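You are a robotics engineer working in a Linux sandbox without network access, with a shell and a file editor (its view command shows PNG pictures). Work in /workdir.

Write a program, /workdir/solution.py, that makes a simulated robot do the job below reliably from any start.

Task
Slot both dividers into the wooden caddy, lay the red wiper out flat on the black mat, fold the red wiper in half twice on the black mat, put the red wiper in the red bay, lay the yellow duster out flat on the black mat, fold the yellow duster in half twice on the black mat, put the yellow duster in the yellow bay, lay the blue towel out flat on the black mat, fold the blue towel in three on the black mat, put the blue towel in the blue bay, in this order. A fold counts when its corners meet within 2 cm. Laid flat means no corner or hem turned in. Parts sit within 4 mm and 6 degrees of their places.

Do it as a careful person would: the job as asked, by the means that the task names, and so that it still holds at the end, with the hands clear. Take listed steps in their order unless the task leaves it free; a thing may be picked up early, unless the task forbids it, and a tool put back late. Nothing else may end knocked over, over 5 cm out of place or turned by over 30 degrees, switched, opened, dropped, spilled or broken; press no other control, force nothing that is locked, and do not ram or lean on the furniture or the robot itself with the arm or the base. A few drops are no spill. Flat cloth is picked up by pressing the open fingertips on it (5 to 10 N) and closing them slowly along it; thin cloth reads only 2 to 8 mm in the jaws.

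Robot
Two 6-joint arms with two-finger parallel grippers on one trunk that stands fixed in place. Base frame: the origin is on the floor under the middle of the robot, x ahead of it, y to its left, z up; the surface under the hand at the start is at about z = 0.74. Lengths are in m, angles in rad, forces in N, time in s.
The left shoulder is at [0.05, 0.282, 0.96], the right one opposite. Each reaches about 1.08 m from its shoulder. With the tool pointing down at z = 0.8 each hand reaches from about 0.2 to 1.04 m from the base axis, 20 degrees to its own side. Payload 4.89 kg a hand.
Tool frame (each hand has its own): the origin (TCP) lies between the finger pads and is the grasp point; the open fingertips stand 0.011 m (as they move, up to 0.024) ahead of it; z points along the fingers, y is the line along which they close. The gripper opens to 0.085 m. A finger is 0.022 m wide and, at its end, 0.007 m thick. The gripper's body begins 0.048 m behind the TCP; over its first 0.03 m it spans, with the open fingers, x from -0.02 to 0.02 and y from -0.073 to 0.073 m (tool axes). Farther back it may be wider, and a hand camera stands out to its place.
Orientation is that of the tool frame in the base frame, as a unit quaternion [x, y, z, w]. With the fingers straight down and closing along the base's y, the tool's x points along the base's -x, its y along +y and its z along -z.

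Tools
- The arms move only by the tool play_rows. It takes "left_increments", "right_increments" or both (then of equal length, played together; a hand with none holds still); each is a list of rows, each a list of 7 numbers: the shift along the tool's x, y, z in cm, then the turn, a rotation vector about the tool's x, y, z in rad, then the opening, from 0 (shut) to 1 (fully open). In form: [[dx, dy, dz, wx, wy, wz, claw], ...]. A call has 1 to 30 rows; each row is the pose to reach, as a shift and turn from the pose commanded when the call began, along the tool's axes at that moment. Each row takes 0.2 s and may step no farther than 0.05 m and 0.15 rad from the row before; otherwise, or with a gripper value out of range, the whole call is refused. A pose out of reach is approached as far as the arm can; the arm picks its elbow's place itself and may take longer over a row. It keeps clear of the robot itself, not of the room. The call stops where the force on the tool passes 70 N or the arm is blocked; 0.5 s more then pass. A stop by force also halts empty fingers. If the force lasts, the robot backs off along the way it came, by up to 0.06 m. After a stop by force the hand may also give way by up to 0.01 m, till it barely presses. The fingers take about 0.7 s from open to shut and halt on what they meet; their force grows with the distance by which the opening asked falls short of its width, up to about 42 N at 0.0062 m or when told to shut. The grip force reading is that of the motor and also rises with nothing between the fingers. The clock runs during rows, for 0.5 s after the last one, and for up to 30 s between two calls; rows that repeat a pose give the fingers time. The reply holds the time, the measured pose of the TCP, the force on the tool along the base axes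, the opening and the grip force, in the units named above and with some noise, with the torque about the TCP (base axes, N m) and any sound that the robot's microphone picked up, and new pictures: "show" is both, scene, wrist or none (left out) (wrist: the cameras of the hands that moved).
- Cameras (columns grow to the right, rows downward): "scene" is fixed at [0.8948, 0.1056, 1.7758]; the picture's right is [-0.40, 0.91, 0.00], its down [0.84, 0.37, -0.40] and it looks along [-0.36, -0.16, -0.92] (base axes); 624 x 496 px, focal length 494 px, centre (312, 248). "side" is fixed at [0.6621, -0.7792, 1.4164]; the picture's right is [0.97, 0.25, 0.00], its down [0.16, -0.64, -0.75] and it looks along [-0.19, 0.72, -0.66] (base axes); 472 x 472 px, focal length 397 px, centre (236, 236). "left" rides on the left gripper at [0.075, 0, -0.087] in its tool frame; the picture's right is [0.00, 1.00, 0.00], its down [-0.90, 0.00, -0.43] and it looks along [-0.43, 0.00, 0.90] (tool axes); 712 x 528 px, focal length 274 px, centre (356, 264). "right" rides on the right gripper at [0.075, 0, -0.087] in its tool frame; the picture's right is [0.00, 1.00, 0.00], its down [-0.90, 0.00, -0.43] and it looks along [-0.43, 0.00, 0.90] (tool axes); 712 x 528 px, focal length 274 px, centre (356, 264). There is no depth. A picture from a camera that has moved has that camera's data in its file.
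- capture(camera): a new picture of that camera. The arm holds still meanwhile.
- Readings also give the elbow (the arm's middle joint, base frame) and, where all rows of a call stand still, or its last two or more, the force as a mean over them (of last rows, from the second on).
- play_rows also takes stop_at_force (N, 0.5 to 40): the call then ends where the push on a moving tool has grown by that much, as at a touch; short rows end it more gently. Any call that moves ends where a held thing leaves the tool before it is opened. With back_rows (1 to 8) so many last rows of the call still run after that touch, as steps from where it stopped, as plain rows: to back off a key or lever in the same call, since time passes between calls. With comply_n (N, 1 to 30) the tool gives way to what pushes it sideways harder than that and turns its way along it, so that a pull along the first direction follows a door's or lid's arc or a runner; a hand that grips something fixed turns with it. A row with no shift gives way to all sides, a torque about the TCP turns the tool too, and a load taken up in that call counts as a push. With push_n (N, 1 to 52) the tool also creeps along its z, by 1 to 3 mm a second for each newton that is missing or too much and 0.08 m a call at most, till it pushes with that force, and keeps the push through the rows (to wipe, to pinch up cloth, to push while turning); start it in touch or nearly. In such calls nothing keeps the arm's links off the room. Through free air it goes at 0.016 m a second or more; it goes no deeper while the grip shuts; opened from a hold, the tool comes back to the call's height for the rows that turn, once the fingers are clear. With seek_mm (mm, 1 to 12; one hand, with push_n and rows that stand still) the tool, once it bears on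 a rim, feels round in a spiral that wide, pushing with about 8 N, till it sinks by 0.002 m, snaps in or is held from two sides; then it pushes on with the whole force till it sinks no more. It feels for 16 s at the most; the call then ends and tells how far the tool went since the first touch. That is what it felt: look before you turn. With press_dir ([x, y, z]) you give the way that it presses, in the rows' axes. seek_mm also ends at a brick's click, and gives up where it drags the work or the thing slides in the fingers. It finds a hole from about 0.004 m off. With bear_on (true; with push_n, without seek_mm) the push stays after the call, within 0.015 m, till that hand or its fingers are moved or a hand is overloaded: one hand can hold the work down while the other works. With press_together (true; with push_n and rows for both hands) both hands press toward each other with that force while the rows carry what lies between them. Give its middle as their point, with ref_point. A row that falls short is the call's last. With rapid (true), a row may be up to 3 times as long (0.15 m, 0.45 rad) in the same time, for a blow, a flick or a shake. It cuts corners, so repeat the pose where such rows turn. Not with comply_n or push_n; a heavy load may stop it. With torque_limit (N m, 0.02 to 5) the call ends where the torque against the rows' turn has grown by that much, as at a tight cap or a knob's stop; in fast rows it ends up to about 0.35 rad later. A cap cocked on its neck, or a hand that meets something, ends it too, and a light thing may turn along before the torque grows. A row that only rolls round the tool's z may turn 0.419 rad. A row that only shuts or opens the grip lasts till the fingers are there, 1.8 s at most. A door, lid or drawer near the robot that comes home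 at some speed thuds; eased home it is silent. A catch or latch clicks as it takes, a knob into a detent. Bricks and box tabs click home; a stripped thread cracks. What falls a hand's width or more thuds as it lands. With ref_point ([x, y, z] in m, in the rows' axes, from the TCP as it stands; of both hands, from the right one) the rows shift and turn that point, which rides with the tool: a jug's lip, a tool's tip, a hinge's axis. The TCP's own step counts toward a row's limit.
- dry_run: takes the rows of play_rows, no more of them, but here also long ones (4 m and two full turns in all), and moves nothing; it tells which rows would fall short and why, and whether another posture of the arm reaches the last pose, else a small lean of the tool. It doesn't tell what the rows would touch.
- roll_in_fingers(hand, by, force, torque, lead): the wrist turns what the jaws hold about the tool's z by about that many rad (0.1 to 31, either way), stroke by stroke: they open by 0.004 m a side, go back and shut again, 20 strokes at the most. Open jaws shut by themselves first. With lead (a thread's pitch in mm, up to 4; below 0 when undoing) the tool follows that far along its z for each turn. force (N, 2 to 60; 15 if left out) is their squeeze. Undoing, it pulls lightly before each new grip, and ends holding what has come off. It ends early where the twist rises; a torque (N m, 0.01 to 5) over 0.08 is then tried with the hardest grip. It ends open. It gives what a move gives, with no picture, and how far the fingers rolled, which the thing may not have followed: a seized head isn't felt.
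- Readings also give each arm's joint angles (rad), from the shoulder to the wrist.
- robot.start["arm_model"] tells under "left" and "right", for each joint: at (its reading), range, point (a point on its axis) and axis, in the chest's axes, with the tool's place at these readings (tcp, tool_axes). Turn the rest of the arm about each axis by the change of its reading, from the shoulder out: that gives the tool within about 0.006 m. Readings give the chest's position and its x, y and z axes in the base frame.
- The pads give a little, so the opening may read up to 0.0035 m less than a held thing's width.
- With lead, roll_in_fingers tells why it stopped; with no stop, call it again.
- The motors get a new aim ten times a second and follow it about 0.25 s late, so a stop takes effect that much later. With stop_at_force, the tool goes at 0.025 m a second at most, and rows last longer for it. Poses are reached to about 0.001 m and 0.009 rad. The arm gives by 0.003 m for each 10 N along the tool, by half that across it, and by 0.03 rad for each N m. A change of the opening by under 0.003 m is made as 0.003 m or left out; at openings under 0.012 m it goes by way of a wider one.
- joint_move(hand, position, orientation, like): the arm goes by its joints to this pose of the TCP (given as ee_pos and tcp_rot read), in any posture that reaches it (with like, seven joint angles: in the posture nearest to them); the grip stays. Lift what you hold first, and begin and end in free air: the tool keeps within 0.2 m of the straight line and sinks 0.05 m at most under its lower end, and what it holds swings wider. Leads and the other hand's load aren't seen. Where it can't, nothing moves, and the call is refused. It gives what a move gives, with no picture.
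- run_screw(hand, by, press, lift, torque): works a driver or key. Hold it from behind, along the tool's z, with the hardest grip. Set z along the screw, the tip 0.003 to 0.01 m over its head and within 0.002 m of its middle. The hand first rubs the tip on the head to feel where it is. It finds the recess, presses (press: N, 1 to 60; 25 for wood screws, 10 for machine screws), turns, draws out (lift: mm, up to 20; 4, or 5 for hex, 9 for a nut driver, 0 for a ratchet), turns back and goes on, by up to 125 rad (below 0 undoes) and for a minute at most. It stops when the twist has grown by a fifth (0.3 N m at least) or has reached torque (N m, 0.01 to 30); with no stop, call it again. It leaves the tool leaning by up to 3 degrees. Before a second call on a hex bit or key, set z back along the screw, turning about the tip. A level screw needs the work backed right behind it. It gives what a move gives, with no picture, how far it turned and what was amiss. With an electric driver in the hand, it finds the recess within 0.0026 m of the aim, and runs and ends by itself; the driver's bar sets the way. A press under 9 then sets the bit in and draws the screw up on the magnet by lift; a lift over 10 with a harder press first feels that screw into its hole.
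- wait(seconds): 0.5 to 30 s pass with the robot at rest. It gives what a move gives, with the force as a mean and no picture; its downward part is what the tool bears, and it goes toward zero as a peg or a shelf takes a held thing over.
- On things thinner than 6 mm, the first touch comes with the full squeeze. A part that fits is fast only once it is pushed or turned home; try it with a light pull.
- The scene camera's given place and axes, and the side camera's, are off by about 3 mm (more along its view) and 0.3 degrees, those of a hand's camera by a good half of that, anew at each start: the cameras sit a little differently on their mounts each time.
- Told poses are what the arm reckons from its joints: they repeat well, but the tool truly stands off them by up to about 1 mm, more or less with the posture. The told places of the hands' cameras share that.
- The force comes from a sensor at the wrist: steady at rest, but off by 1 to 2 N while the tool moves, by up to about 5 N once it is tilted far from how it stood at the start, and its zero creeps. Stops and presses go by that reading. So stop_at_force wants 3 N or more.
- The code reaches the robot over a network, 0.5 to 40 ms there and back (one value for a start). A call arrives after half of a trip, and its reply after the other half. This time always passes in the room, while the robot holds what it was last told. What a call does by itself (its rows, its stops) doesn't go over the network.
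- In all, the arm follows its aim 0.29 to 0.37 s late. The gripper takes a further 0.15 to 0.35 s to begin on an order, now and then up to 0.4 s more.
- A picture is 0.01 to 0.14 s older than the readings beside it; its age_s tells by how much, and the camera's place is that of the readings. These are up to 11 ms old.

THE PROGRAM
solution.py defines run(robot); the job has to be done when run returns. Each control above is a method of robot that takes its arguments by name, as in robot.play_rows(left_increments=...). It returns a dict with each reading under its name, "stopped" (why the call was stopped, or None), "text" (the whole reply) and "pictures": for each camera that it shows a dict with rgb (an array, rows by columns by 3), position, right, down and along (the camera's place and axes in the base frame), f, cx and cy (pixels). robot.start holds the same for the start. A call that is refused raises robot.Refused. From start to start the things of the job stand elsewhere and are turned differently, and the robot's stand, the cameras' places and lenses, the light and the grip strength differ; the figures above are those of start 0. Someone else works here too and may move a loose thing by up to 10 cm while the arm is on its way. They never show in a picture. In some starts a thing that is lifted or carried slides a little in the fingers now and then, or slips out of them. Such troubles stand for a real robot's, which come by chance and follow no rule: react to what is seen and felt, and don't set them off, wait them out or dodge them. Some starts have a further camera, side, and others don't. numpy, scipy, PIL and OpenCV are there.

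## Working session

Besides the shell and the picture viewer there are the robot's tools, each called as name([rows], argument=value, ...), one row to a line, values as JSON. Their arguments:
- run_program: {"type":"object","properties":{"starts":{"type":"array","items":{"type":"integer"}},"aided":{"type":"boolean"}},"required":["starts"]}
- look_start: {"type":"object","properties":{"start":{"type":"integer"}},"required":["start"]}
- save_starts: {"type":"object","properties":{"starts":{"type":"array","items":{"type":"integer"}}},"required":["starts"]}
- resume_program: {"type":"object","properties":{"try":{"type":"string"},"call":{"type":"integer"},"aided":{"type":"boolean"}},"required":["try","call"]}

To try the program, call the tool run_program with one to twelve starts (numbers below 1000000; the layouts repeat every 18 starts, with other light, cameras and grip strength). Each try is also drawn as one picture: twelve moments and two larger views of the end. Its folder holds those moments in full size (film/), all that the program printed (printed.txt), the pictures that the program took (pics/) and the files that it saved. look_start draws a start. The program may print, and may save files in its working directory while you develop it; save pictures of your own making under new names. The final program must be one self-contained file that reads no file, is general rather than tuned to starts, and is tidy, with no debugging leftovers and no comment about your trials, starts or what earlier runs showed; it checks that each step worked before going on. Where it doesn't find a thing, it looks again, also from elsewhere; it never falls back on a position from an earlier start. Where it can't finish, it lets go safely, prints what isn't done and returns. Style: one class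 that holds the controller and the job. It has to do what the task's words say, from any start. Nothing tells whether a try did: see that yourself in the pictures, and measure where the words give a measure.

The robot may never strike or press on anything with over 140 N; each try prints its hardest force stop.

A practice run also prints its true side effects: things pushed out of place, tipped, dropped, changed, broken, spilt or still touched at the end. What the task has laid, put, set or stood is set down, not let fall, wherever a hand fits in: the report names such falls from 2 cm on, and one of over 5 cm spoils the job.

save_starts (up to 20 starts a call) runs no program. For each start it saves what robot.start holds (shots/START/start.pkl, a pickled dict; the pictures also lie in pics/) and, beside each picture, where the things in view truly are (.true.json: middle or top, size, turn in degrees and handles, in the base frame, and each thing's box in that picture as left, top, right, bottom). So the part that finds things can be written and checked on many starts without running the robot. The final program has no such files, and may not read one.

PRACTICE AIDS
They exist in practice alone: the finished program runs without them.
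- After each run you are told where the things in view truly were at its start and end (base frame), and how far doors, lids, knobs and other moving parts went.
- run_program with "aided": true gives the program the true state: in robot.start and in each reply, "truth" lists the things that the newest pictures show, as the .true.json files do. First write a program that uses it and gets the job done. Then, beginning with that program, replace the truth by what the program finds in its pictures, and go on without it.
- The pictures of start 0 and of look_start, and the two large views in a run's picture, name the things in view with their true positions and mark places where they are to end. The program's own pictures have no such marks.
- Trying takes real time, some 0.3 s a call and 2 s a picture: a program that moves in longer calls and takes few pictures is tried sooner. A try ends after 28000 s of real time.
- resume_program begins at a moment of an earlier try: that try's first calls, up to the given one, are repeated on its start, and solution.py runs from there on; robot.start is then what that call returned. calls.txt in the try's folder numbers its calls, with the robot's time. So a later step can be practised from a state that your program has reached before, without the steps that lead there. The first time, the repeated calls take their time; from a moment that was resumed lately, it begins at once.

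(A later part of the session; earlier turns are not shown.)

```bash
cd /workdir; cat src/p2.py src/p3.py
```

```text
    # ------------------------------------------------------------------ finding the mat, the caddy and the dividers
    # Where a thing lies is given as (x, y, yaw).

    def placed(self, pose, local):
        return pose[:2] + np.asarray(local)[..., :2] @ self.spin(pose[2]).as_matrix()[:2, :2].T

    def local(self, pose, points):
        return (np.asarray(points)[..., :2] - pose[:2]) @ self.spin(pose[2]).as_matrix()[:2, :2]

    @staticmethod
    def box_corners(box):
        return np.array(box[:2]) + np.array([[-1, -1], [1, -1], [1, 1], [-1, 1]]) * box[2:] / 2

    def match_boxes(self, parts, centre, half, cell):
        """The pose at which boxes cover most of their masks, and how much they cover."""
        best = None, -1
        for yaw in np.radians(np.arange(-30, 31, 3)):
            score = 0
            for box, mask in parts:
                cells = self.placed(np.array([0, 0, yaw]), self.box_corners(box))[:, ::-1] / cell + 64
                stencil = cv2.fillConvexPoly(np.zeros((129, 129), np.float32), np.int32(cells * 16), 1, shift=4)
                score += cv2.filter2D(np.float32(mask), -1, stencil / stencil.sum(), borderType=cv2.BORDER_CONSTANT)
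            if score.max() > best[1]:
                best = np.r_[centre[:2] - half + cell * np.argwhere(score > score.max() - 0.005).mean(0), yaw], score.max()
        return best

    def fit_boxes(self, pic, pose, boxes, z, reaches):
        """Refine a pose so that the sides of its boxes lie on the edges in a picture."""
        starts = np.vstack([self.box_corners(box) for box in boxes])
        sides = np.vstack([np.roll(self.box_corners(box), -1, 0) for box in boxes]) - starts
        marks = (starts[:, None] + sides[:, None] * np.linspace(0.08, 0.92, 96)[:, None]).reshape(-1, 2)
        pose, scale, nadir = np.array(pose), 0.0, pic["position"][:2]
        for reach in reaches:
            points = nadir + (1 + scale) * (self.placed(pose, marks) - nadir)
            normals = np.repeat([self.toward(self.heading(side) + pose[2] + np.pi / 2) for side in sides], 96, 0)
            offsets = np.arange(-reach, reach, 0.0001)
            grid = points[:, None] + normals[:, None] * offsets[:, None]
            colours = self.sample(pic, np.dstack([grid, np.full(grid.shape[:2], z)])).reshape(-1, 8, len(offsets), 3)
            slopes = ndimage.gaussian_filter1d(colours.mean(1), 6, axis=1, order=1, mode="nearest")
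            misses = offsets[np.linalg.norm(slopes, axis=2).argmax(1)]
            points, normals = points.reshape(-1, 8, 2).mean(1), normals[::8]
            terms = np.c_[normals, np.sum(self.left_of((points - pose[:2]).T).T * normals, 1),
                          np.sum((points - nadir) * normals, 1)]
            change = np.zeros(4)
            for spread in np.geomspace(reach, 0.0005, 6):
                weights = 1 / (1 + ((misses - terms @ change) / spread) ** 2)
                change = np.linalg.lstsq(terms * weights[:, None], misses * weights, rcond=None)[0]
            pose, scale = pose + change[:3], scale + change[3]
        return pose

    def mat_in(self, pic):
        centre = self.at(pic["position"], TABLE + MAT_THICKNESS)
        _, saturation, value = self.shades(self.top_view(pic, centre, 0.6, 0.004))
        light = np.percentile(value[(saturation < 0.25) & (value > 0)], 80)
        dark = (saturation < 0.25) & (value < 0.66 * light) & (value > 0)
        box = (0, 0, MAT_SIZE, MAT_SIZE)
        pose, score = self.match_boxes([(box, 4.0 * dark), ((0, 0, 0.37, 0.37), -3.77 * dark)], centre, 0.6, 0.004)
        self.score = score  #D
        return self.fit_boxes(pic, pose, [box], centre[2], (0.012, 0.005)) if score > 0.75 else None

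    def caddy_in(self, pic):
        centre = self.at(pic["position"], FLOOR)
        view = self.top_view(pic, centre, 0.6, 0.004)
        pose, score = self.match_boxes([(box, self.colour_mask(view, colour, 0.33) / 3) for colour, box in PATCHES.items()],
                                       centre, 0.6, 0.004)
        self.score = score  #D
        return self.fit_boxes(pic, pose, PATCHES.values(), FLOOR, (0.009, 0.004, 0.003)) if score > 0.65 else None

    def look_from(self, hand, point, z, yaw=0.0):
        self.move({hand: [self.at(self.pos[hand], max(self.pos[hand][2], TABLE + 0.12)),
                          *[(self.nearest(hand, self.at(point, z)), self.down(yaw), JAW)] * 3]}, **BRISK)
        return self.picture(hand)

    def search(self, hand, finder, around, name):
        """Look for a thing from over a place and from round about it, and once more from right over the thing."""
        for shift in ((0, 0), (0.12, 0), (0, 0.12 * SIDE[hand]), (0, -0.12 * SIDE[hand]), (-0.08, 0)):
            pose = finder(self.look_from(hand, around[:2] + np.array(shift), TABLE + 0.33))
            if pose is not None and self.distance(pose, self.pos[hand]) > 0.04:
                pose = finder(self.look_from(hand, pose, TABLE + 0.33))
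            if pose is not None:
                return pose
        raise RuntimeError(f"the {name} is not in sight")

    def find_mat(self):
        self.move({"right": [(np.array([0.45, -0.4, TABLE + 0.3]), self.down(), JAW)]}, **BRISK)
        self.mat = self.at(self.search("left", self.mat_in, np.array([0.45, 0.05]), "black mat"), TABLE + MAT_THICKNESS)

    def find_caddy(self):
        self.move({"left": [self.aside("left")]}, **BRISK)
        self.caddy = self.search("right", self.caddy_in, self.aside("right")[0] if self.caddy is None else self.caddy, "caddy")

    def gauge_caddy(self):
        """Measure where the caddy is from opposite views, in which the errors of the camera's mount cancel."""
        told, seen = [], []
        for along, way in ((-0.09, 1), (0.09, 1), (0.09, -1), (-0.09, -1)):
            pic = self.look_from("right", self.placed(self.caddy, (along, 0)), TABLE + 0.23, self.caddy[2] + way * np.pi / 2)
            pose = self.caddy_in(pic)
            if pose is None or self.distance(pose, self.caddy) > 0.012:
                raise RuntimeError("the caddy has moved")
            self.note('CADDY', pose)  #D
            told.append(pic["position"][:2])
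            seen.append(self.local(pose, told[-1]))
        yaw = self.heading([-1, 1, 1, -1] @ np.array(told)) - self.heading([-1, 1, 1, -1] @ np.array(seen))
        self.caddy = np.r_[self.placed(np.r_[np.mean(told, 0), yaw], -np.mean(seen, 0)), yaw]

    def divider_in(self, pic, wanted):
        """The pose and length of the brown bar outside the caddy that is most like a divider of this length, or None."""
        centre = self.at(pic["position"], DIVIDER_TOP)
        hue, saturation, value = self.shades(self.top_view(pic, centre, 0.36))
        light = np.percentile(value[(saturation < 0.25) & (value > 0)], 80)
        mask = cv2.medianBlur(np.uint8((np.abs(hue - 23) < 14) & (saturation > 0.15) & (value < 0.95 * light)), 5)
        self.blank(mask, pic, centre, 0.001, np.add(CADDY, (0, 0, 0.012, 0.012)), (TABLE, RIM))
        self.mask = mask  #D
        found = []
        for outline in self.outlines(mask, centre, 0.36, least=0.0007):
            points = outline[::2]
            ends = points[list(divmod(np.linalg.norm(points[:, None] - points, axis=2).argmax(), len(points)))]
            length = self.distance(*ends)
            first, last = (outline[np.linalg.norm(outline - end, axis=1) < 0.012].mean(0) for end in ends)
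            pose = np.r_[(first + last) / 2, self.heading(last - first), length]
            if 0.7 < length / wanted < 1.15 and np.ptp(self.local(pose, outline)[:, 1]) < 0.1:
                found.append(pose)
        return min(found, key=lambda pose: abs(pose[3] - wanted) + 0.3 * self.distance(pose, centre), default=None)

    def gauge_divider(self, length):
        """Where the divider of this length stands, as the mean of two opposite views that agree."""
        pose = self.search("right", lambda pic: self.divider_in(pic, length), self.placed(self.caddy, (0.28, 0)), "divider")
        yaw, before = self.easy_yaw("right", pose) + self.wrap(pose[2] + np.pi / 2 - self.easy_yaw("right", pose), np.pi), None
        for _ in range(5):
            view = self.within_twist("right", pose, self.unwound("right", pose, yaw))
            pic = self.look_from("right", pose[:2] + 0.075 * self.toward(view), DIVIDER_TOP + 0.13, view)
            pose = self.divider_in(pic, length)
            if pose is None:
                break
            self.note('DIV', pose)  #D
            if abs(pose[3] - length) < 0.04 * length + 0.004:
                pose = self.fit_boxes(pic, pose[:3], [(0, 0, length, 0.006)], DIVIDER_TOP, (0.003, 0.003, 0.0025))
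                self.note('DIV', pose)  #D
                if before is not None and self.distance(pose, before) < 0.008:
                    return np.r_[(pose[:2] + before[:2]) / 2, pose[2]]
                before, yaw = pose, yaw + np.pi
        raise RuntimeError("the divider is not to be found standing")

    # ------------------------------------------------------------------ slotting a divider in

    def settle(self, pos, rot):
        """Bring the right hand to a pose as closely as its readings allow."""
        self.move({"right": [(pos, rot)] * 2})
        for _ in range(2):
            now, turned = self.measured("right")
            if self.distance(now, pos) < 0.0005 and (rot * turned.inv()).magnitude() < 0.003:
                break
            self.move({"right": [(self.pos["right"] + pos - now, rot * turned.inv() * self.rot["right"])] * 2})

    def along_line(self, point, heading):
        """The right hand's easiest turn in which its fingers close across a line."""
        easy = self.easy_yaw("right", point)
        return self.down(easy + self.wrap(heading - easy, np.pi))

    def take_divider(self, length):
        """Lift a divider out of the rest. Return how far its middle lies from the fingers, along the tool's x."""
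        pose = self.gauge_divider(length)
        middle, rot = self.at(pose, DIVIDER_TOP - 0.003), self.along_line(pose, pose[2])
        grip = middle + rot.apply([0.028 * (length > 0.3), 0, 0])   # two posts stand beside the long one's middle
        self.go("right", grip + UP * 0.08, rot, 0.026, **BRISK)
        self.settle(grip + UP * 0.035, rot)
        if self.go("right", self.at(self.pos["right"], grip[2]), stop_at_force=4):
            raise RuntimeError("the fingers met the divider")
        self.move({"right": [(None, None, 0.0)] * 2})
        aside = rot.inv().apply(middle - self.measured("right")[0])[0]
        self.go("right", self.pos["right"] + UP * 0.058, step=0.015)
        if not 0.002 < self.opening("right") < 0.008:
            raise RuntimeError("the divider is not in the hand")
        return aside

    def lower_into_slot(self, box, aside):
        """Lower the held divider end by end, waggling each end until it finds the gap between its posts. True if it is in."""
        length, heading = max(box[2:]), self.caddy[2] + np.pi / 2 * (box[3] > box[2])
        middle, along = self.at(self.placed(self.caddy, box[:2]), 0), self.at(self.toward(heading), 0)
        level, across = self.along_line(middle, heading), np.cross(UP, along)
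        hold = UP * (DIVIDER_HEIGHT - 0.003) - along * length / 2 - level.apply([aside, 0, 0])

        def pose(ahead, first, second, first_off=0.0, second_off=0.0):
            """The waypoint for these heights of the divider's lower corners, and these shifts along and across the slot."""
            turn = Rotation.from_rotvec((across * (second - first) + UP * (first_off - second_off)) / length)
            return middle + along * (length / 2 + ahead) + across * first_off + UP * first + turn.apply(hold), turn * level

        high, low = (FLOOR + DIVIDER_HEIGHT if length < 0.3 else RIM) + 0.005, POSTS - 0.007
        waggle = list(zip(np.linspace(POSTS + 0.003, low, 24), 0.003 * np.sin(np.linspace(0, 6 * np.pi, 25)[1:])))
        start = pose(-0.003, POSTS + 0.006, high)
        self.go("right", self.at(start[0], self.pos["right"][2]), level)
        self.held('over')  #D
        self.move({"right": [start] + [pose(-0.003, z, high, off) for z, off in waggle]})
        self.held('A')  #D
        self.move({"right": [pose(0.002, low, z) for z in (high, high, *np.arange(high, POSTS + 0.003, -0.003))]
                   + [pose(0.0005, low, z, 0, off) for z, off in waggle]})
        self.held('B')  #D
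        self.move({"right": [pose(0, low - 0.004, low - 0.004), pose(0, FLOOR - 0.003, FLOOR - 0.003)]},
                  step=0.004, stop_at_force=12)
        self.held('in')  #D
        return self.measured("right")[0][2] < FLOOR + hold[2] + 0.005

    def slot_divider(self, name):
        done = self.lower_into_slot(SLOTS[name], self.take_divider(max(SLOTS[name][2:])))
        self.move({"right": [(None, None, 0.026)] * 3 + [self.pos["right"] + UP * 0.06]})
        return done

    # ------------------------------------------------------------------ handling cloth
    # A grip is a dict: the point to pinch, the direction "out" along which the fingers close (toward the
    # loose flap beside the ridge), and the yaw and pitch of the hand. It may also tell by how much the wrist
    # rolls toward "out", and how far the hand gives way as it closes, so that one finger stays put.

    def surface(self, point):
        on_mat = np.abs(np.asarray(point[:2]) - self.mat[:2]).max() < MAT_SIZE / 2 + 0.02
        return self.mat[2] - (0 if on_mat else MAT_THICKNESS)

    @staticmethod
    def hem_grip(corner, side, inset=0.028):
        """The grip near a corner whose ridge runs beside the given one of its two hems."""
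        along, across = corner["sides"][side], corner["sides"][1 - side]
        return dict(point=corner["point"] + along * HEM_INSET + across * inset, out=-across, give=across * PINCH / 2)

    def stances(self, hand, grip, goal, turn, leans=(0.0,)):
        """The (cost, yaw, pitch) with which a hand can take a grip and bring it to goal, turning by turn."""
        if "yaw" in grip:
            options = [(self.unwound(hand, grip["point"], grip["yaw"]), grip["pitch"])]
        else:
            options = itertools.product(self.heading(grip["out"]) + np.pi * np.arange(-2.5, 3), leans)
        found = []
        for yaw, pitch in options:
            strain = max(abs(yaw - self.easy_yaw(hand, grip["point"])), abs(yaw + turn - self.easy_yaw(hand, goal)))
            if strain < 2.7 and all(self.reaches(hand, *self.tips(grip["point"], TABLE + z, yaw, pitch)) for z in (0, 0.07)):
                found.append((0.2 * strain + 3 * abs(pitch) + 0.3 * (pitch > 0), yaw, pitch))
        return sorted(found)

    def plan_pair(self, grips):
        """Give two grips the stances with which the hands get side by side untouched. Return the cost or None."""
        line = grips["left"]["point"] - grips["right"]["point"]
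        turn, span = self.wrap(np.pi / 2 - self.heading(line)), np.linalg.norm(line)
        middle = grips["right"]["point"] + line / 2
        choices = [self.stances(hand, grips[hand], self.mat + [0, SIDE[hand] * span / 2, 0], turn, (0, -0.3, 0.3))
                   for hand in HANDS]
        for choice in sorted(itertools.product(*choices), key=lambda pair: pair[0][0] + pair[1][0]):
            room = min(self.clearance({
                hand: self.tips(middle + SIDE[hand] * span / 2 * self.toward(self.heading(line) + turn * f),
                                TABLE, yaw + turn * f, pitch)
                for hand, (_, yaw, pitch) in zip(HANDS, choice)}) for f in (0, 0.3, 0.6, 1))
            if room > 0.022:
                for hand, (_, yaw, pitch) in zip(HANDS, choice):
                    grips[hand] = dict(grips[hand], yaw=yaw, pitch=pitch)
                return choice[0][0] + choice[1][0] + 0.2 * abs(turn)
        return None

    @staticmethod
    def middle(grips):
        return np.mean([grip["point"] for grip in grips.values()], axis=0)

    def abreast(self, first, second):
        """Grips for both hands that close across the line between two points; close together, they lean apart."""
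        right, left = sorted((first, second), key=lambda point: point[1] + 0.3 * point[0])
        line = self.unit(left - right)
        pitch = -float(np.clip((0.145 + 0.015 * abs(line[0]) - self.distance(left, right)) * 4.2, 0, 0.42))
        return {hand: dict(point=point, out=SIDE[hand] * line, pitch=pitch,
                           yaw=self.wrap(self.heading(line) - np.pi / 2) - SIDE[hand] * np.pi / 2)
                for hand, point in zip(HANDS, (left, right))}

    def hold_at(self, hand, grip, height, gap=None):
        """The waypoint for a grip at a height over the mat; the wrist leans further where the reach asks for it."""
        yaw, lean = self.within_twist(hand, grip["point"], grip["yaw"]), grip["out"] * grip.get("roll", 0)
        poses = [self.tips(grip["point"], self.mat[2] + height, yaw, grip["pitch"] + more, gap, lean)
                 for more in (0, -0.1, 0.1, -0.2, 0.2, -0.3, 0.3)]
        return next((pose for pose in poses if self.reaches(hand, *pose)), poses[0])

    def feasible(self, grips):
        poses = {hand: self.hold_at(hand, grip, 0) for hand, grip in grips.items()}
        return all(self.reaches(hand, *pose) for hand, pose in poses.items()) and self.clearance(poses) > 0.004

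    def stage(self, grips):
        """Bring the hands over their grips; if one is to stand before the other, they come one by one."""
        poses = {hand: self.hold_at(hand, grips[hand], 0.11) if hand in grips else self.aside(hand) for hand in HANDS}
        if len(grips) == 2 and abs(self.unit(poses["left"][0] - poses["right"][0])[0]) > 0.5:
            self.go("left", *poses["left"], **BRISK)
            self.go("right", poses["right"][0] - [0, 0.1, 0], poses["right"][1], **BRISK)
        self.move({hand: [pose] for hand, pose in poses.items()}, **BRISK)

    def leave(self, hands=HANDS):
        """Lift the hands off the cloth, open them so that none of it stays wedged, and part them."""
        tops = {hand: self.at(self.pos[hand], max(self.pos[hand][2], TABLE + 0.11)) for hand in hands}
        self.move({hand: [(self.pos[hand] + UP * 0.015, None, max(self.gap[hand], 0.034))] * 3
                   + [top, top + [0, -0.08 * (hand == "right"), 0.035]] for hand, top in tops.items()})

    def approach(self, grips, gap, layers=1):
        """Bring the open fingertips down to just over the cloth."""
        self.move({hand: [self.hold_at(hand, grip, self.surface(grip["point"]) - self.mat[2] - self.retreat(gap) + height, gap)
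                          for height in (0.07, 0.015, 0.002 + 0.0012 * layers)] for hand, grip in grips.items()})

    def press(self, grips, force, stroke=0.0, gap=NARROW):
        """Press the fingertips on the cloth, and stroke outward a little if asked to."""
        self.approach(grips, gap, 2)
        shifts = [0] * 5 + [stroke / 2, stroke, stroke - 0.003, stroke - 0.003] * int(stroke > 0)
        self.play({hand: [(self.pos[hand] + self.at(grip["out"] * shift, 0), self.rot[hand], gap) for shift in shifts]
                   for hand, grip in grips.items()}, push_n=force)

    def pinch(self, grips, gap=PINCH, layers=1):
        """Press the open fingertips on the cloth, close them along it and lift a little. True if all hold."""
        self.approach(grips, gap, layers)
        self.play({hand: [(self.pos[hand] + self.at(grip.get("give", (0, 0)), 0) * shut, self.rot[hand], gap * (1 - shut))
                          for shut in (0, 0, 0, 0, 1, 1)] for hand, grip in grips.items()}, True, push_n=6)
        self.move({hand: [self.pos[hand] + UP * 0.02] for hand in grips}, may_slip=True)
        self.tag += ' o' + '/'.join(f'{self.opening(h) * 1000:.1f}' for h in grips)  #D
        return all(self.holds(hand) for hand in grips)

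    def release(self, grips, gap=0.05):
        """Open the fingers while they press on the cloth; the outer one draws the pinched ridge flat again."""
        self.play({hand: [(self.pos[hand], self.rot[hand], 0)] * 4 for hand in grips}, may_slip=True, push_n=5)
        gaps = np.linspace(0, gap, int(gap / 0.007))
        self.play({hand: [(self.pos[hand] + self.at(grip["out"] * wide / 2, -self.retreat(wide)), self.rot[hand], ahead)
                          for wide, ahead in zip(gaps, [*gaps[1:], gap])] for hand, grip in grips.items()})
        self.rise(grips)

    def put_back(self, grips):
        """Undo a pinch where it was made."""
        self.move({hand: [self.pos[hand] - UP * 0.016] for hand in grips}, may_slip=True)
        self.release({hand: dict(grip, out=grip["out"] * ("give" in grip)) for hand, grip in grips.items()})

    def carry(self, grips, path, **options):
        """Move the hands as one through (middle, turn, height over the mat[, roll]). Return the grips as they then are."""
        grips = {hand: dict(grip, point=(self.pos[hand] + self.rot[hand].apply(UP * FINGERTIP))[:2])
                 for hand, grip in grips.items()}
        routes, moved = {hand: [] for hand in grips}, {}
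        for (middle, turn, height, *roll), (hand, grip) in itertools.product(path, grips.items()):
            spin = self.spin(turn).as_matrix()[:2, :2]
            moved[hand] = dict(grip, point=middle + spin @ (grip["point"] - self.middle(grips)),
                               yaw=grip["yaw"] + turn, out=spin @ grip["out"], roll=sum(roll))
            routes[hand].append(self.hold_at(hand, moved[hand], height))
        self.move(routes, **options)
        return moved

    def trail(self, grips, origin, way, path, step=0.025):
        """Draw held cloth in the direction way, through (distance from origin, height over the mat, roll)."""
        grips = {hand: dict(grip, out=way) for hand, grip in grips.items()}
        return self.carry(grips, [(origin + way * along, 0, height, roll) for along, height, roll in path], step=step)

    def lift(self, grips, goal, height):
        """Lift with both hands, swinging them round each other until they are side by side."""
        start, turn = self.middle(grips), self.wrap(np.pi / 2 - self.heading(grips["left"]["point"] - grips["right"]["point"]))
        return self.carry(grips, [(start + (goal - start) * f, turn * f, height * f ** 0.6) for f in (1 / 3, 2 / 3, 1)])

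    def tauten(self, most):
        """Draw the hands apart until the cloth between them pulls, then ease off. True if it did pull."""
        pulled = self.move({hand: [self.pos[hand] + [0, SIDE[hand] * most / 2, 0]] for hand in HANDS},
                           step=0.003, stop_at_force=3)
        pull = (self.force("right") - self.force("left"))[1] / 2
        self.tag += f' d{(self.pos["left"][1] - self.pos["right"][1]) * 1000:.0f} F{pull:.0f}' + '' * pulled + '?' * (not pulled)  #D
        ease = 0.002 + 0.0005 * np.clip(pull, 0, 12)
        self.move({hand: [self.pos[hand] - [0, SIDE[hand] * ease, 0]] for hand in HANDS})
        return pulled
```

```bash
cd /workdir; cat src/p4.py src/p5.py
```

```text
    # ------------------------------------------------------------------ a cloth that hangs from one hand
    # Places on it are reckoned from the holding hand, in axes that turn with that hand.

    @staticmethod
    def peg(holder, z=1.29):
        """Where a hand holds up a cloth for the other one."""
        return np.array([0.6, SIDE[holder] * 0.03, z])

    def level(self, hand):
        """Fingers nearly level and pointing at the hanging cloth, the camera under them."""
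        return self.down(-SIDE[hand] * 1.05, -1.35)

    def side_view(self, colour, holder):
        """The hanging cloth as the other hand sees it, on the upright plane (across, up) through the holding hand."""
        pic, (top, rot) = self.picture(OTHER[holder]), self.measured(holder)
        across = self.at(self.left_of(self.unit((top - pic["position"])[:2])), 0)
        ticks = np.linspace(-0.21, 0.21, 421)
        view = self.sample(pic, top + ticks[:, None, None] * across + (ticks[None, :, None] - 0.21) * UP)
        mask = self.colour_mask(view, colour, 0.2)
        found = [outline for outline in self.outlines(mask, np.array([0, -0.21]), 0.21, least=0.001)
                 if np.abs(outline[outline[:, 1] > -0.16, 0]).min(initial=1) < 0.04]
        self.hung(view, pic, colour, top, across, found)  #D
        if not found:
            raise RuntimeError("the cloth slipped out of the hand")
        inside = cv2.fillPoly(np.zeros((421, 421), np.uint8), [np.int32((found[0] + [0.21, 0.42])[:, ::-1] * 1000 + 0.5)], 1)
        back = self.spin(-self.yaw(rot))
        return dict(outline=found[0], outside=ndimage.distance_transform_edt(inside == 0) / 1000,
                    eye=back.apply(pic["position"] - top), across=back.apply(across),
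                    name=self.imname,  #D
                    )

    def scan(self, colour, holder):
        """Turn the hanging cloth in front of the other hand's camera and return the views."""
        hand, top, views = OTHER[holder], self.peg(holder), []
        rot = self.level(hand)
        yaw = -SIDE[holder] * np.pi / 2
        self.move({holder: [(top, self.down(yaw))] * 2,
                   hand: [(self.at(top - rot.apply(UP * 0.195), 0.985), rot, JAW)]}, beat=SWING, **BRISK)
        top[2] = min(top[2], 0.945 - self.side_view(colour, holder)["outline"][:, 1].min())
        for index in range(1, 7):
            self.move({holder: [(top, self.down(yaw + SIDE[holder] * index * np.pi / 6))] * 2})
            views.append(self.side_view(colour, holder))
        self.views = views  #D
        return views

    @staticmethod
    def misfit(views, points):
        """How far points lie outside of the cloth's outlines, at the worst."""
        worst = 0
        for view in views:
            rays = points - view["eye"]
            seen = view["eye"] - rays * (view["eye"][:2] @ view["eye"][:2] / (rays[:, :2] @ view["eye"][:2]))[:, None]
            cells = [1000 * (seen @ view["across"] + 0.21), 1000 * (seen[:, 2] + 0.42)]
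            worst = np.maximum(worst, ndimage.map_coordinates(view["outside"], cells, order=1, mode="nearest"))
        return worst

    def locate(self, views, view, point):
        """The place in space of a point on the outline of one view."""
        seen = point[0] * view["across"] + point[1] * UP
        places = seen + np.linspace(-0.1, 0.1, 101)[:, None] * self.unit(seen - view["eye"])
        misfit = self.misfit(views, places)
        return places[misfit < misfit.min() + 0.001].mean(0)

    def lowest_tip(self, views):
        """The lowest point of the hanging cloth, with the level direction in which its tip is broadest."""
        tips = [view["outline"][view["outline"][:, 1].argmin()] for view in views]
        widths = [np.ptp(view["outline"][np.linalg.norm(view["outline"] - tip, axis=1) < 0.03, 0])
                  for view, tip in zip(views, tips)]
        point = np.median([self.locate(views, view, tip) for view, tip in zip(views, tips)], axis=0)
        broadest = self.heading(sum(width * self.toward(2 * self.heading(view["across"])) for view, width in zip(views, widths))) / 2
        return dict(point=point, headings=(broadest, broadest + np.pi), up=0.013, deep=0.02)

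    def best_shoulder(self, views, missed):
        """The point on the hanging cloth's lower hem that stands out nearest to a side corner, or None."""
        found = []
        for view in views:
            for corner in self.corners(view["outline"]):
                outward = -self.unit(sum(corner["sides"]))
                point = self.locate(views, view, corner["point"])
                if abs(outward[0]) > 0.3 and outward[1] < 0.3 and 0.175 < np.linalg.norm(point) < 0.3:
                    out = view["across"] * np.sign(outward[0])
                    across = point + UP * 0.01 - out * 0.015 + np.linspace(-0.04, 0.04, 81)[:, None] * np.cross(UP, out)
                    bulk = np.sum(self.misfit(views, across) < 0.002) / 1000
                    cost = (max(np.linalg.norm(point), 0.215) + 0.5 * bulk + 0.0006 * max(corner["angle"], 80)
                            + 4 * self.misfit(views, point[None])[0]
                            + sum(0.05 for place in missed if np.linalg.norm(place - point) < 0.025))
                    found.append(dict(point=point, headings=(self.heading(out),), up=0.01, deep=0.024, cost=cost,
                                      seen=(view["name"], corner["point"]),  #D
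                                      ))
        return min(found, default=None, key=lambda one: one["cost"] - 0.01 * min(3, sum(
            np.linalg.norm(one["point"] - other["point"]) < 0.012 for other in found)))

    def nip(self, holder, target):
        """Take a point of the hanging cloth with the other hand and bring the hands side by side. True if both hold."""
        hand = OTHER[holder]
        rot = self.level(hand)
        ahead = self.at(self.toward(self.yaw(rot)), 0)
        top = self.peg(holder, min(self.peg(holder)[2], 0.96 - target["point"][2]))
        yaw = min((self.unwound(holder, top, self.yaw(rot) + np.pi - heading) for heading in target["headings"]),
                  key=lambda yaw: abs(yaw - self.easy_yaw(holder, top)))
        yaw = self.within_twist(holder, top, yaw)
        place = top + self.spin(yaw).apply(target["point"]) + UP * target["up"] + ahead * (target["deep"] - FINGERTIP)
        self.move({holder: [(top, self.down(yaw))], hand: [(place - ahead * 0.13, rot, 0.046)]}, beat=SWING, **BRISK)
        self.move({hand: [place - ahead * 0.05]})
        self.aimed(hand, top + self.spin(yaw).apply(target["point"]), target)  #D
        self.move({hand: [place, place, (None, None, 0.0)]}, step=0.025)
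        self.tag += f' n{self.opening(hand) * 1000:.1f}'  #D
        if not self.holds(hand):
            self.go(hand, place - ahead * 0.1, gap=0.04)
            return False
        line = top - place
        span = max(np.linalg.norm(line) - 0.03, 0.17)
        routes = {holder: [], hand: []}
        for f in (1 / 3, 2 / 3, 1):
            middle = (1 - f) * (place + line / 2) + f * np.array([0.6, 0, 1.1])
            half = self.unit((1 - f) * self.unit(line) + f * np.array([0, SIDE[holder], 0])) * span / 2
            turn = f * (SIDE[holder] * np.pi / 2 - self.yaw(rot))
            routes[holder].append((middle + half, self.down(self.within_twist(holder, middle + half, yaw + turn))))
            routes[hand].append((middle - half, self.down(self.yaw(rot) + turn, -1.35 * (1 - f ** 2))))
        self.move(routes)
        self.tauten(0.1)
        return all(self.holds(hand) for hand in HANDS)

    # ------------------------------------------------------------------ laying a cloth out flat

    def runway(self, way, along):
        """A place on the line along which a cloth is dragged onto the mat, toward +x or -x, clear of the robot."""
        return np.array([max(self.mat[0] + way * along, 0.21), min(self.mat[1] + 0.008, 0.16)])

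    def drag_down(self, grips, way):
        """Drag the cloth that hangs between both hands down onto the mat, and let go."""
        self.carry(grips, [(self.runway(way, -0.23), 0, height) for height in (0.29, 0.25)], beat=SWING)
        path = ((-0.14, 0.21), (0.08, 0.028), (0.11, 0.009), (0.11, 0.004))
        self.carry(grips, [(self.runway(way, along), 0, height) for along, height in path], step=0.035)
        self.release(grips)

    def rock(self, grips, upper):
        """Let the cloth hang from one hand for a moment, so that a flap that is folded along its diagonal falls open."""
        middle, half = np.mean(list(self.pos.values()), 0) - UP * FINGERTIP, self.distance(*self.pos.values()) / 2 - 0.002
        routes = {hand: [] for hand in HANDS}
        for tilt, (hand, grip) in itertools.product((0.45, 0.9, 0.9, 0.9, 0.9, 0.45, 0), grips.items()):
            out, lower = np.array([0, SIDE[hand]]), hand != upper
            point, z = middle[:2] + out * half * np.cos(tilt), middle[2] + half * np.sin(tilt) * (1.4 - 2 * lower)
            routes[hand].append(self.tips(point, z, self.within_twist(hand, point, grip["yaw"]), grip["pitch"], None,
                                          out * tilt * 0.5 * lower))
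        self.move(routes, may_slip=True, **BRISK)

    def spread_out(self, grips, way, upper=None):
        grips = self.lift(grips, self.runway(way, -0.23) if upper is None else self.mat[:2] + AHEAD * 0.05, 0.28)
        self.tauten(max(0.28 - self.distance(*self.pos.values()), 0.02))
        if upper:
            self.rock(grips, upper)
        self.drag_down(grips, way)

    def best_pair(self, outline, corners):
        """The best way to take a cloth by two neighbouring corners, as (cost, grips, way), or None."""
        found = []
        for first, second in itertools.permutations([corner for corner in corners if corner["doubt"] < 2.5], 2):
            line = second["point"] - first["point"]
            span, run = np.linalg.norm(line), (second["index"] - first["index"]) % len(outline) / 1000
            astray = np.arccos(np.clip([first["sides"][0] @ line / span, -second["sides"][1] @ line / span], -1, 1))
            in_line = span > 0.205 and astray.max() < 0.3
            if not 0.18 < span < 0.295 or astray.max() > 0.9 or not (in_line or 0.225 < run < 0.33):
                continue
            for way in (1, -1):
                grips = dict(zip(HANDS[::-way], (self.hem_grip(first, 1), self.hem_grip(second, 0))))
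                if way * line[1] > -0.03 and all(self.can_pinch(grip) for grip in grips.values()):
                    cost = self.plan_pair(grips)
                    if cost is not None:
                        found.append((0.3 * cost + first["doubt"] + second["doubt"] + astray.sum(), grips, way))
        return min(found, key=lambda option: option[0], default=None)

    def can_pinch(self, grip):
        """Whether both fingers stand on the same level and clear of the caddy."""
        fingers = [grip["point"] + way * 0.026 * grip["out"] - self.mat[:2] for way in (1, -1)]
        on_mat = [np.abs(finger).max() < MAT_SIZE / 2 + 0.005 for finger in fingers]
        return on_mat[0] == on_mat[1] and all(finger[1] > -0.16 or finger[0] > 0.3 for finger in fingers)

    def first_grip(self, outline, corners):
        """The left hand's grip on the most promising tip of a crumpled cloth."""
        middle, found = outline.mean(0), []
        for corner in corners:
            for side in (0, 1):
                grip = self.hem_grip(corner, side)
                if corner["doubt"] > 2.5 or corner["runs"][1 - side] < 0.045:
                    inward = self.unit(self.unit(sum(corner["sides"])) + self.unit(middle - corner["point"]))
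                    grip = dict(point=corner["point"] + inward * 0.03, out=self.left_of(inward) if side else -inward)
                grip["body"] = self.heading(sum(corner["sides"]))
                turn = self.wrap(-np.pi / 2 - grip["body"])
                for cost, yaw, pitch in self.stances("left", grip, self.mat, turn, (0, -0.2, 0.2, -0.4, 0.4, -0.6))[:1]:
                    cost += min(corner["doubt"], 4) - 12 * self.distance(corner["point"], middle)
                    cost += 3 * (not self.can_pinch(grip)) - 5 * min(corner["runs"][1 - side], 0.08)
                    cost += sum(2 for point in self.missed if self.distance(point, grip["point"]) < 0.02)
                    found.append((cost, dict(grip, yaw=yaw, pitch=pitch)))
        if not found:
            raise RuntimeError("no tip of the cloth is in reach")
        return min(found, key=lambda option: option[0])[1]

    def lay_down(self, second, pinched):
        """Lay down a cloth that the second hand has just taken in the air, face up if the left hand still has its pinch."""
        yaws = {hand: self.unwound(hand, self.pos[hand], self.yaw(self.rot[hand])) for hand in HANDS}
        body = pinched["body"] + yaws["left"] - pinched["yaw"] if pinched else 0
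        way = -1 if np.cos(body) > 0 else 1
        grips = {hand: dict(yaw=yaw - self.wrap(yaw - np.pi / 2, np.pi), pitch=0.0, out=AHEAD * way) for hand, yaw in yaws.items()}
        if pinched:
            yaw = yaws["left"] + self.wrap(self.heading([-way, -1]) - body)
            grips["left"].update(yaw=yaw, out=self.toward(self.heading(pinched["out"]) + yaw - pinched["yaw"]) * ("give" in pinched))
        self.tag += f' b{np.degrees(self.wrap(body + np.pi / 2)):.0f}' * bool(pinched)  #D
        self.rock(grips, second)
        self.drag_down(grips, way)

    def open_up(self, colour, outline, corners):
        """Lift a crumpled cloth, pass it on until it hangs by a corner, and spread it between that and a second one."""
        grip = self.first_grip(outline, corners)
        self.mark('S', [grip])  #D
        if not self.pinch({"left": grip}, 0.038):
            self.missed.append(grip["point"])
            return self.put_back({"left": grip})
        self.missed = []
        self.go("left", self.pos["left"] + self.at(self.unit(self.mat[:2] - grip["point"]) * 0.08, 0.2))
        holder, missed = "left", []
        for _ in range(6):
            views, hand = self.scan(colour, holder), OTHER[holder]
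            lowest, shoulder = self.lowest_tip(views), self.best_shoulder(views, missed)
            by_corner = lowest["point"][2] < -0.29 and shoulder and len(missed) < 2
            target = shoulder if by_corner else lowest
            if not self.nip(holder, target):
                missed.append(target["point"])
            if self.holds(hand):
                if by_corner and self.holds(holder):
                    return self.lay_down(hand, grip)
                self.move({holder: [(None, None, 0.06), self.pos[holder] + [0, SIDE[holder] * 0.06, 0.06]]})
                holder, missed, grip = hand, [], None
        raise RuntimeError("no second corner of the cloth could be taken")

    def survey(self, colour, outline):
        """How a nearly flat cloth falls short of its shape: at its corners, along its LINES and anywhere on its hems."""
        quad = self.facing(self.fit_quad(outline), 0)
        tips = outline[np.linalg.norm(outline[:, None] - quad, axis=2).argmin(0)]
        lengths = np.array([self.distance(tips[i], tips[j]) for i, j in LINES])
        size = CLOTHS[colour][::1 if lengths[:4] @ [-1, 1, -1, 1] > 0 else -1]
        ring = np.float32(quad * 1000)
        return dict(quad=quad, tips=tips, lacking=np.linalg.norm(quad - tips, axis=1),
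                    short=np.r_[size, size, [np.hypot(*size)] * 2] - lengths,
                    astray=max(abs(cv2.pointPolygonTest(ring, (1000 * x, 1000 * y), True)) for x, y in outline[::4]) / 1000)

    def on_mat(self, outline):
        return np.abs(outline - self.mat[:2]).max() < MAT_SIZE / 2 + 0.002

    def wipe_out(self, pin, start, end):
        """Pin the cloth with one hand and skim over it with the other, to turn back a flap that lies on top."""
        grips = self.abreast(pin, start)
        wiper = min(HANDS, key=lambda hand: self.distance(grips[hand]["point"], start))
        if not self.feasible(grips) or end[1] < self.mat[1] - MAT_SIZE / 2 - 0.005:
            return
        self.stage(grips)
        self.press({OTHER[wiper]: grips[OTHER[wiper]]}, 4, gap=PINCH)
        self.move({wiper: [self.hold_at(wiper, grips[wiper], height, 0.002) for height in (0.06, 0.06, 0.02, 0.008)]})
        self.move({wiper: [self.hold_at(wiper, dict(grips[wiper], point=point), 0.005) for point in (start, end)]},
                  step=0.02, stop_at_force=5)
        self.leave()

    def stretch(self, first, second, amount):
        """Press on two points of the cloth and draw them apart."""
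        grips = self.abreast(first, second)
        self.stage(grips)
        self.press(grips, 3, min(amount / 2 + 0.003, 0.012))
        self.leave()

    def smooth(self, colour, outline):
        """Work the last flaws out of a cloth that is spread on the mat. Return its outline and whether it lies flat."""
        flaws = self.survey(colour, outline)
        quad, middle, wipes = flaws["quad"], flaws["quad"].mean(0), []
        for i, (corner, lacking) in enumerate(zip(quad, flaws["lacking"])):
            inward = self.unit(middle - corner)
            if lacking > 0.012:
                wipes.append((middle + inward * 0.1, corner + inward * min(2 * lacking + 0.03, 0.11), corner - inward * 0.012))
            if flaws["short"][i % 2:4:2].min() > 0.026:
                along = self.unit(quad[(i + 1) % 4] - corner)
                for share in (0.12, 0.88):
                    edge = corner + share * (quad[i - 1] - corner)
                    wipes.append((edge + along * 0.19, edge + along * 0.055, edge - along * 0.03))
        for wipe in wipes:
            self.note('ACT', 'W')  #D
            self.wipe_out(*wipe)
        tries = np.zeros(len(LINES))
        for count in range(7):
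            if wipes or count:
                outline = self.look_at_cloth(colour)
                flaws = self.survey(colour, outline)
            self.note('FLAT', np.int32(flaws["short"] * 1000), np.int32(flaws["lacking"] * 1000), int(flaws["astray"] * 1000))  #D
            if flaws["lacking"].max() > 0.018 or flaws["short"][:4].max() > 0.032:
                return outline, False
            points = [tip + self.unit(flaws["quad"].mean(0) - tip) * 0.024 for tip in flaws["tips"]]
            needs = np.r_[flaws["short"][:4], flaws["short"][4:] - flaws["short"][:3:-1] + 0.002]
            urges = (needs - 0.005 * tries) * [self.feasible(self.abreast(points[i], points[j])) for i, j in LINES]
            worst = urges.argmax()
            if urges[worst] < 0.0065 or count == 6:
                break
            tries[worst] += 1
            self.note('ACT', f's{worst}:{needs[worst] * 1000:.0f}')  #D
            self.stretch(*(points[i] for i in LINES[worst]), needs[worst])
        return outline, self.on_mat(outline) and max(flaws["lacking"].max(), flaws["astray"] + 0.002, needs.max()) < 0.0125

    def lay_flat(self, colour):
        """Lay a cloth out flat on the mat and return its outline."""
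        before = 0      # the share of the cloth that showed when it was last taken by two corners
        for _ in range(20):
            try:
                outline = self.look_at_cloth(colour)
                share = self.area(outline) / np.prod(CLOTHS[colour])
                smoothed = share > 0.8 and self.area(self.fit_quad(outline)) < self.area(outline) + 0.003 and self.on_mat(outline)
                if smoothed:
                    outline, flat = self.smooth(colour, outline)
                    if flat:
                        return outline
                corners = self.corners(outline)
                pair = self.best_pair(outline, corners) if share > max(0.42, min(before + 0.06, 0.72)) else None
                before = share if pair else 0
                if not pair:
                    self.open_up(colour, outline, corners)
                    continue
                _, grips, way = pair
                flip = smoothed and self.survey(colour, outline)["lacking"].max() > 0.012
                self.mark('PF'[int(flip)], grips.values())  #D
                if self.pinch(grips):
                    upper = min(HANDS, key=lambda hand: self.distance(grips[hand]["point"], outline.mean(0)))
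                    self.spread_out(grips, -way if flip else way, upper if share < 0.78 else None)
                else:
                    self.put_back(grips)
            except RuntimeError as trouble:
                self.set_down(trouble)
        raise RuntimeError(f"the {colour} cloth does not come to lie flat")

    def set_down(self, trouble):
        """After trouble: lower any cloth still held onto the mat, open and get the hands clear."""
        print(f"trouble: {trouble}")
        self.note('TROUBLE', trouble); self.tag += ' !'  #D
        holding = [hand for hand in HANDS if self.holds(hand)]
        self.rise()
        for hand in HANDS:
            if hand not in holding:
                self.move({hand: [self.aside(hand)]})
        if holding:
            shift = self.mat - np.mean([self.pos[hand] for hand in holding], axis=0)
            self.move({hand: [self.at(self.pos[hand] + shift, z) for z in (TABLE + 0.3, self.mat[2] + 0.045)]
                       + [(None, None, PINCH)] for hand in holding})
            self.rise(holding)
```

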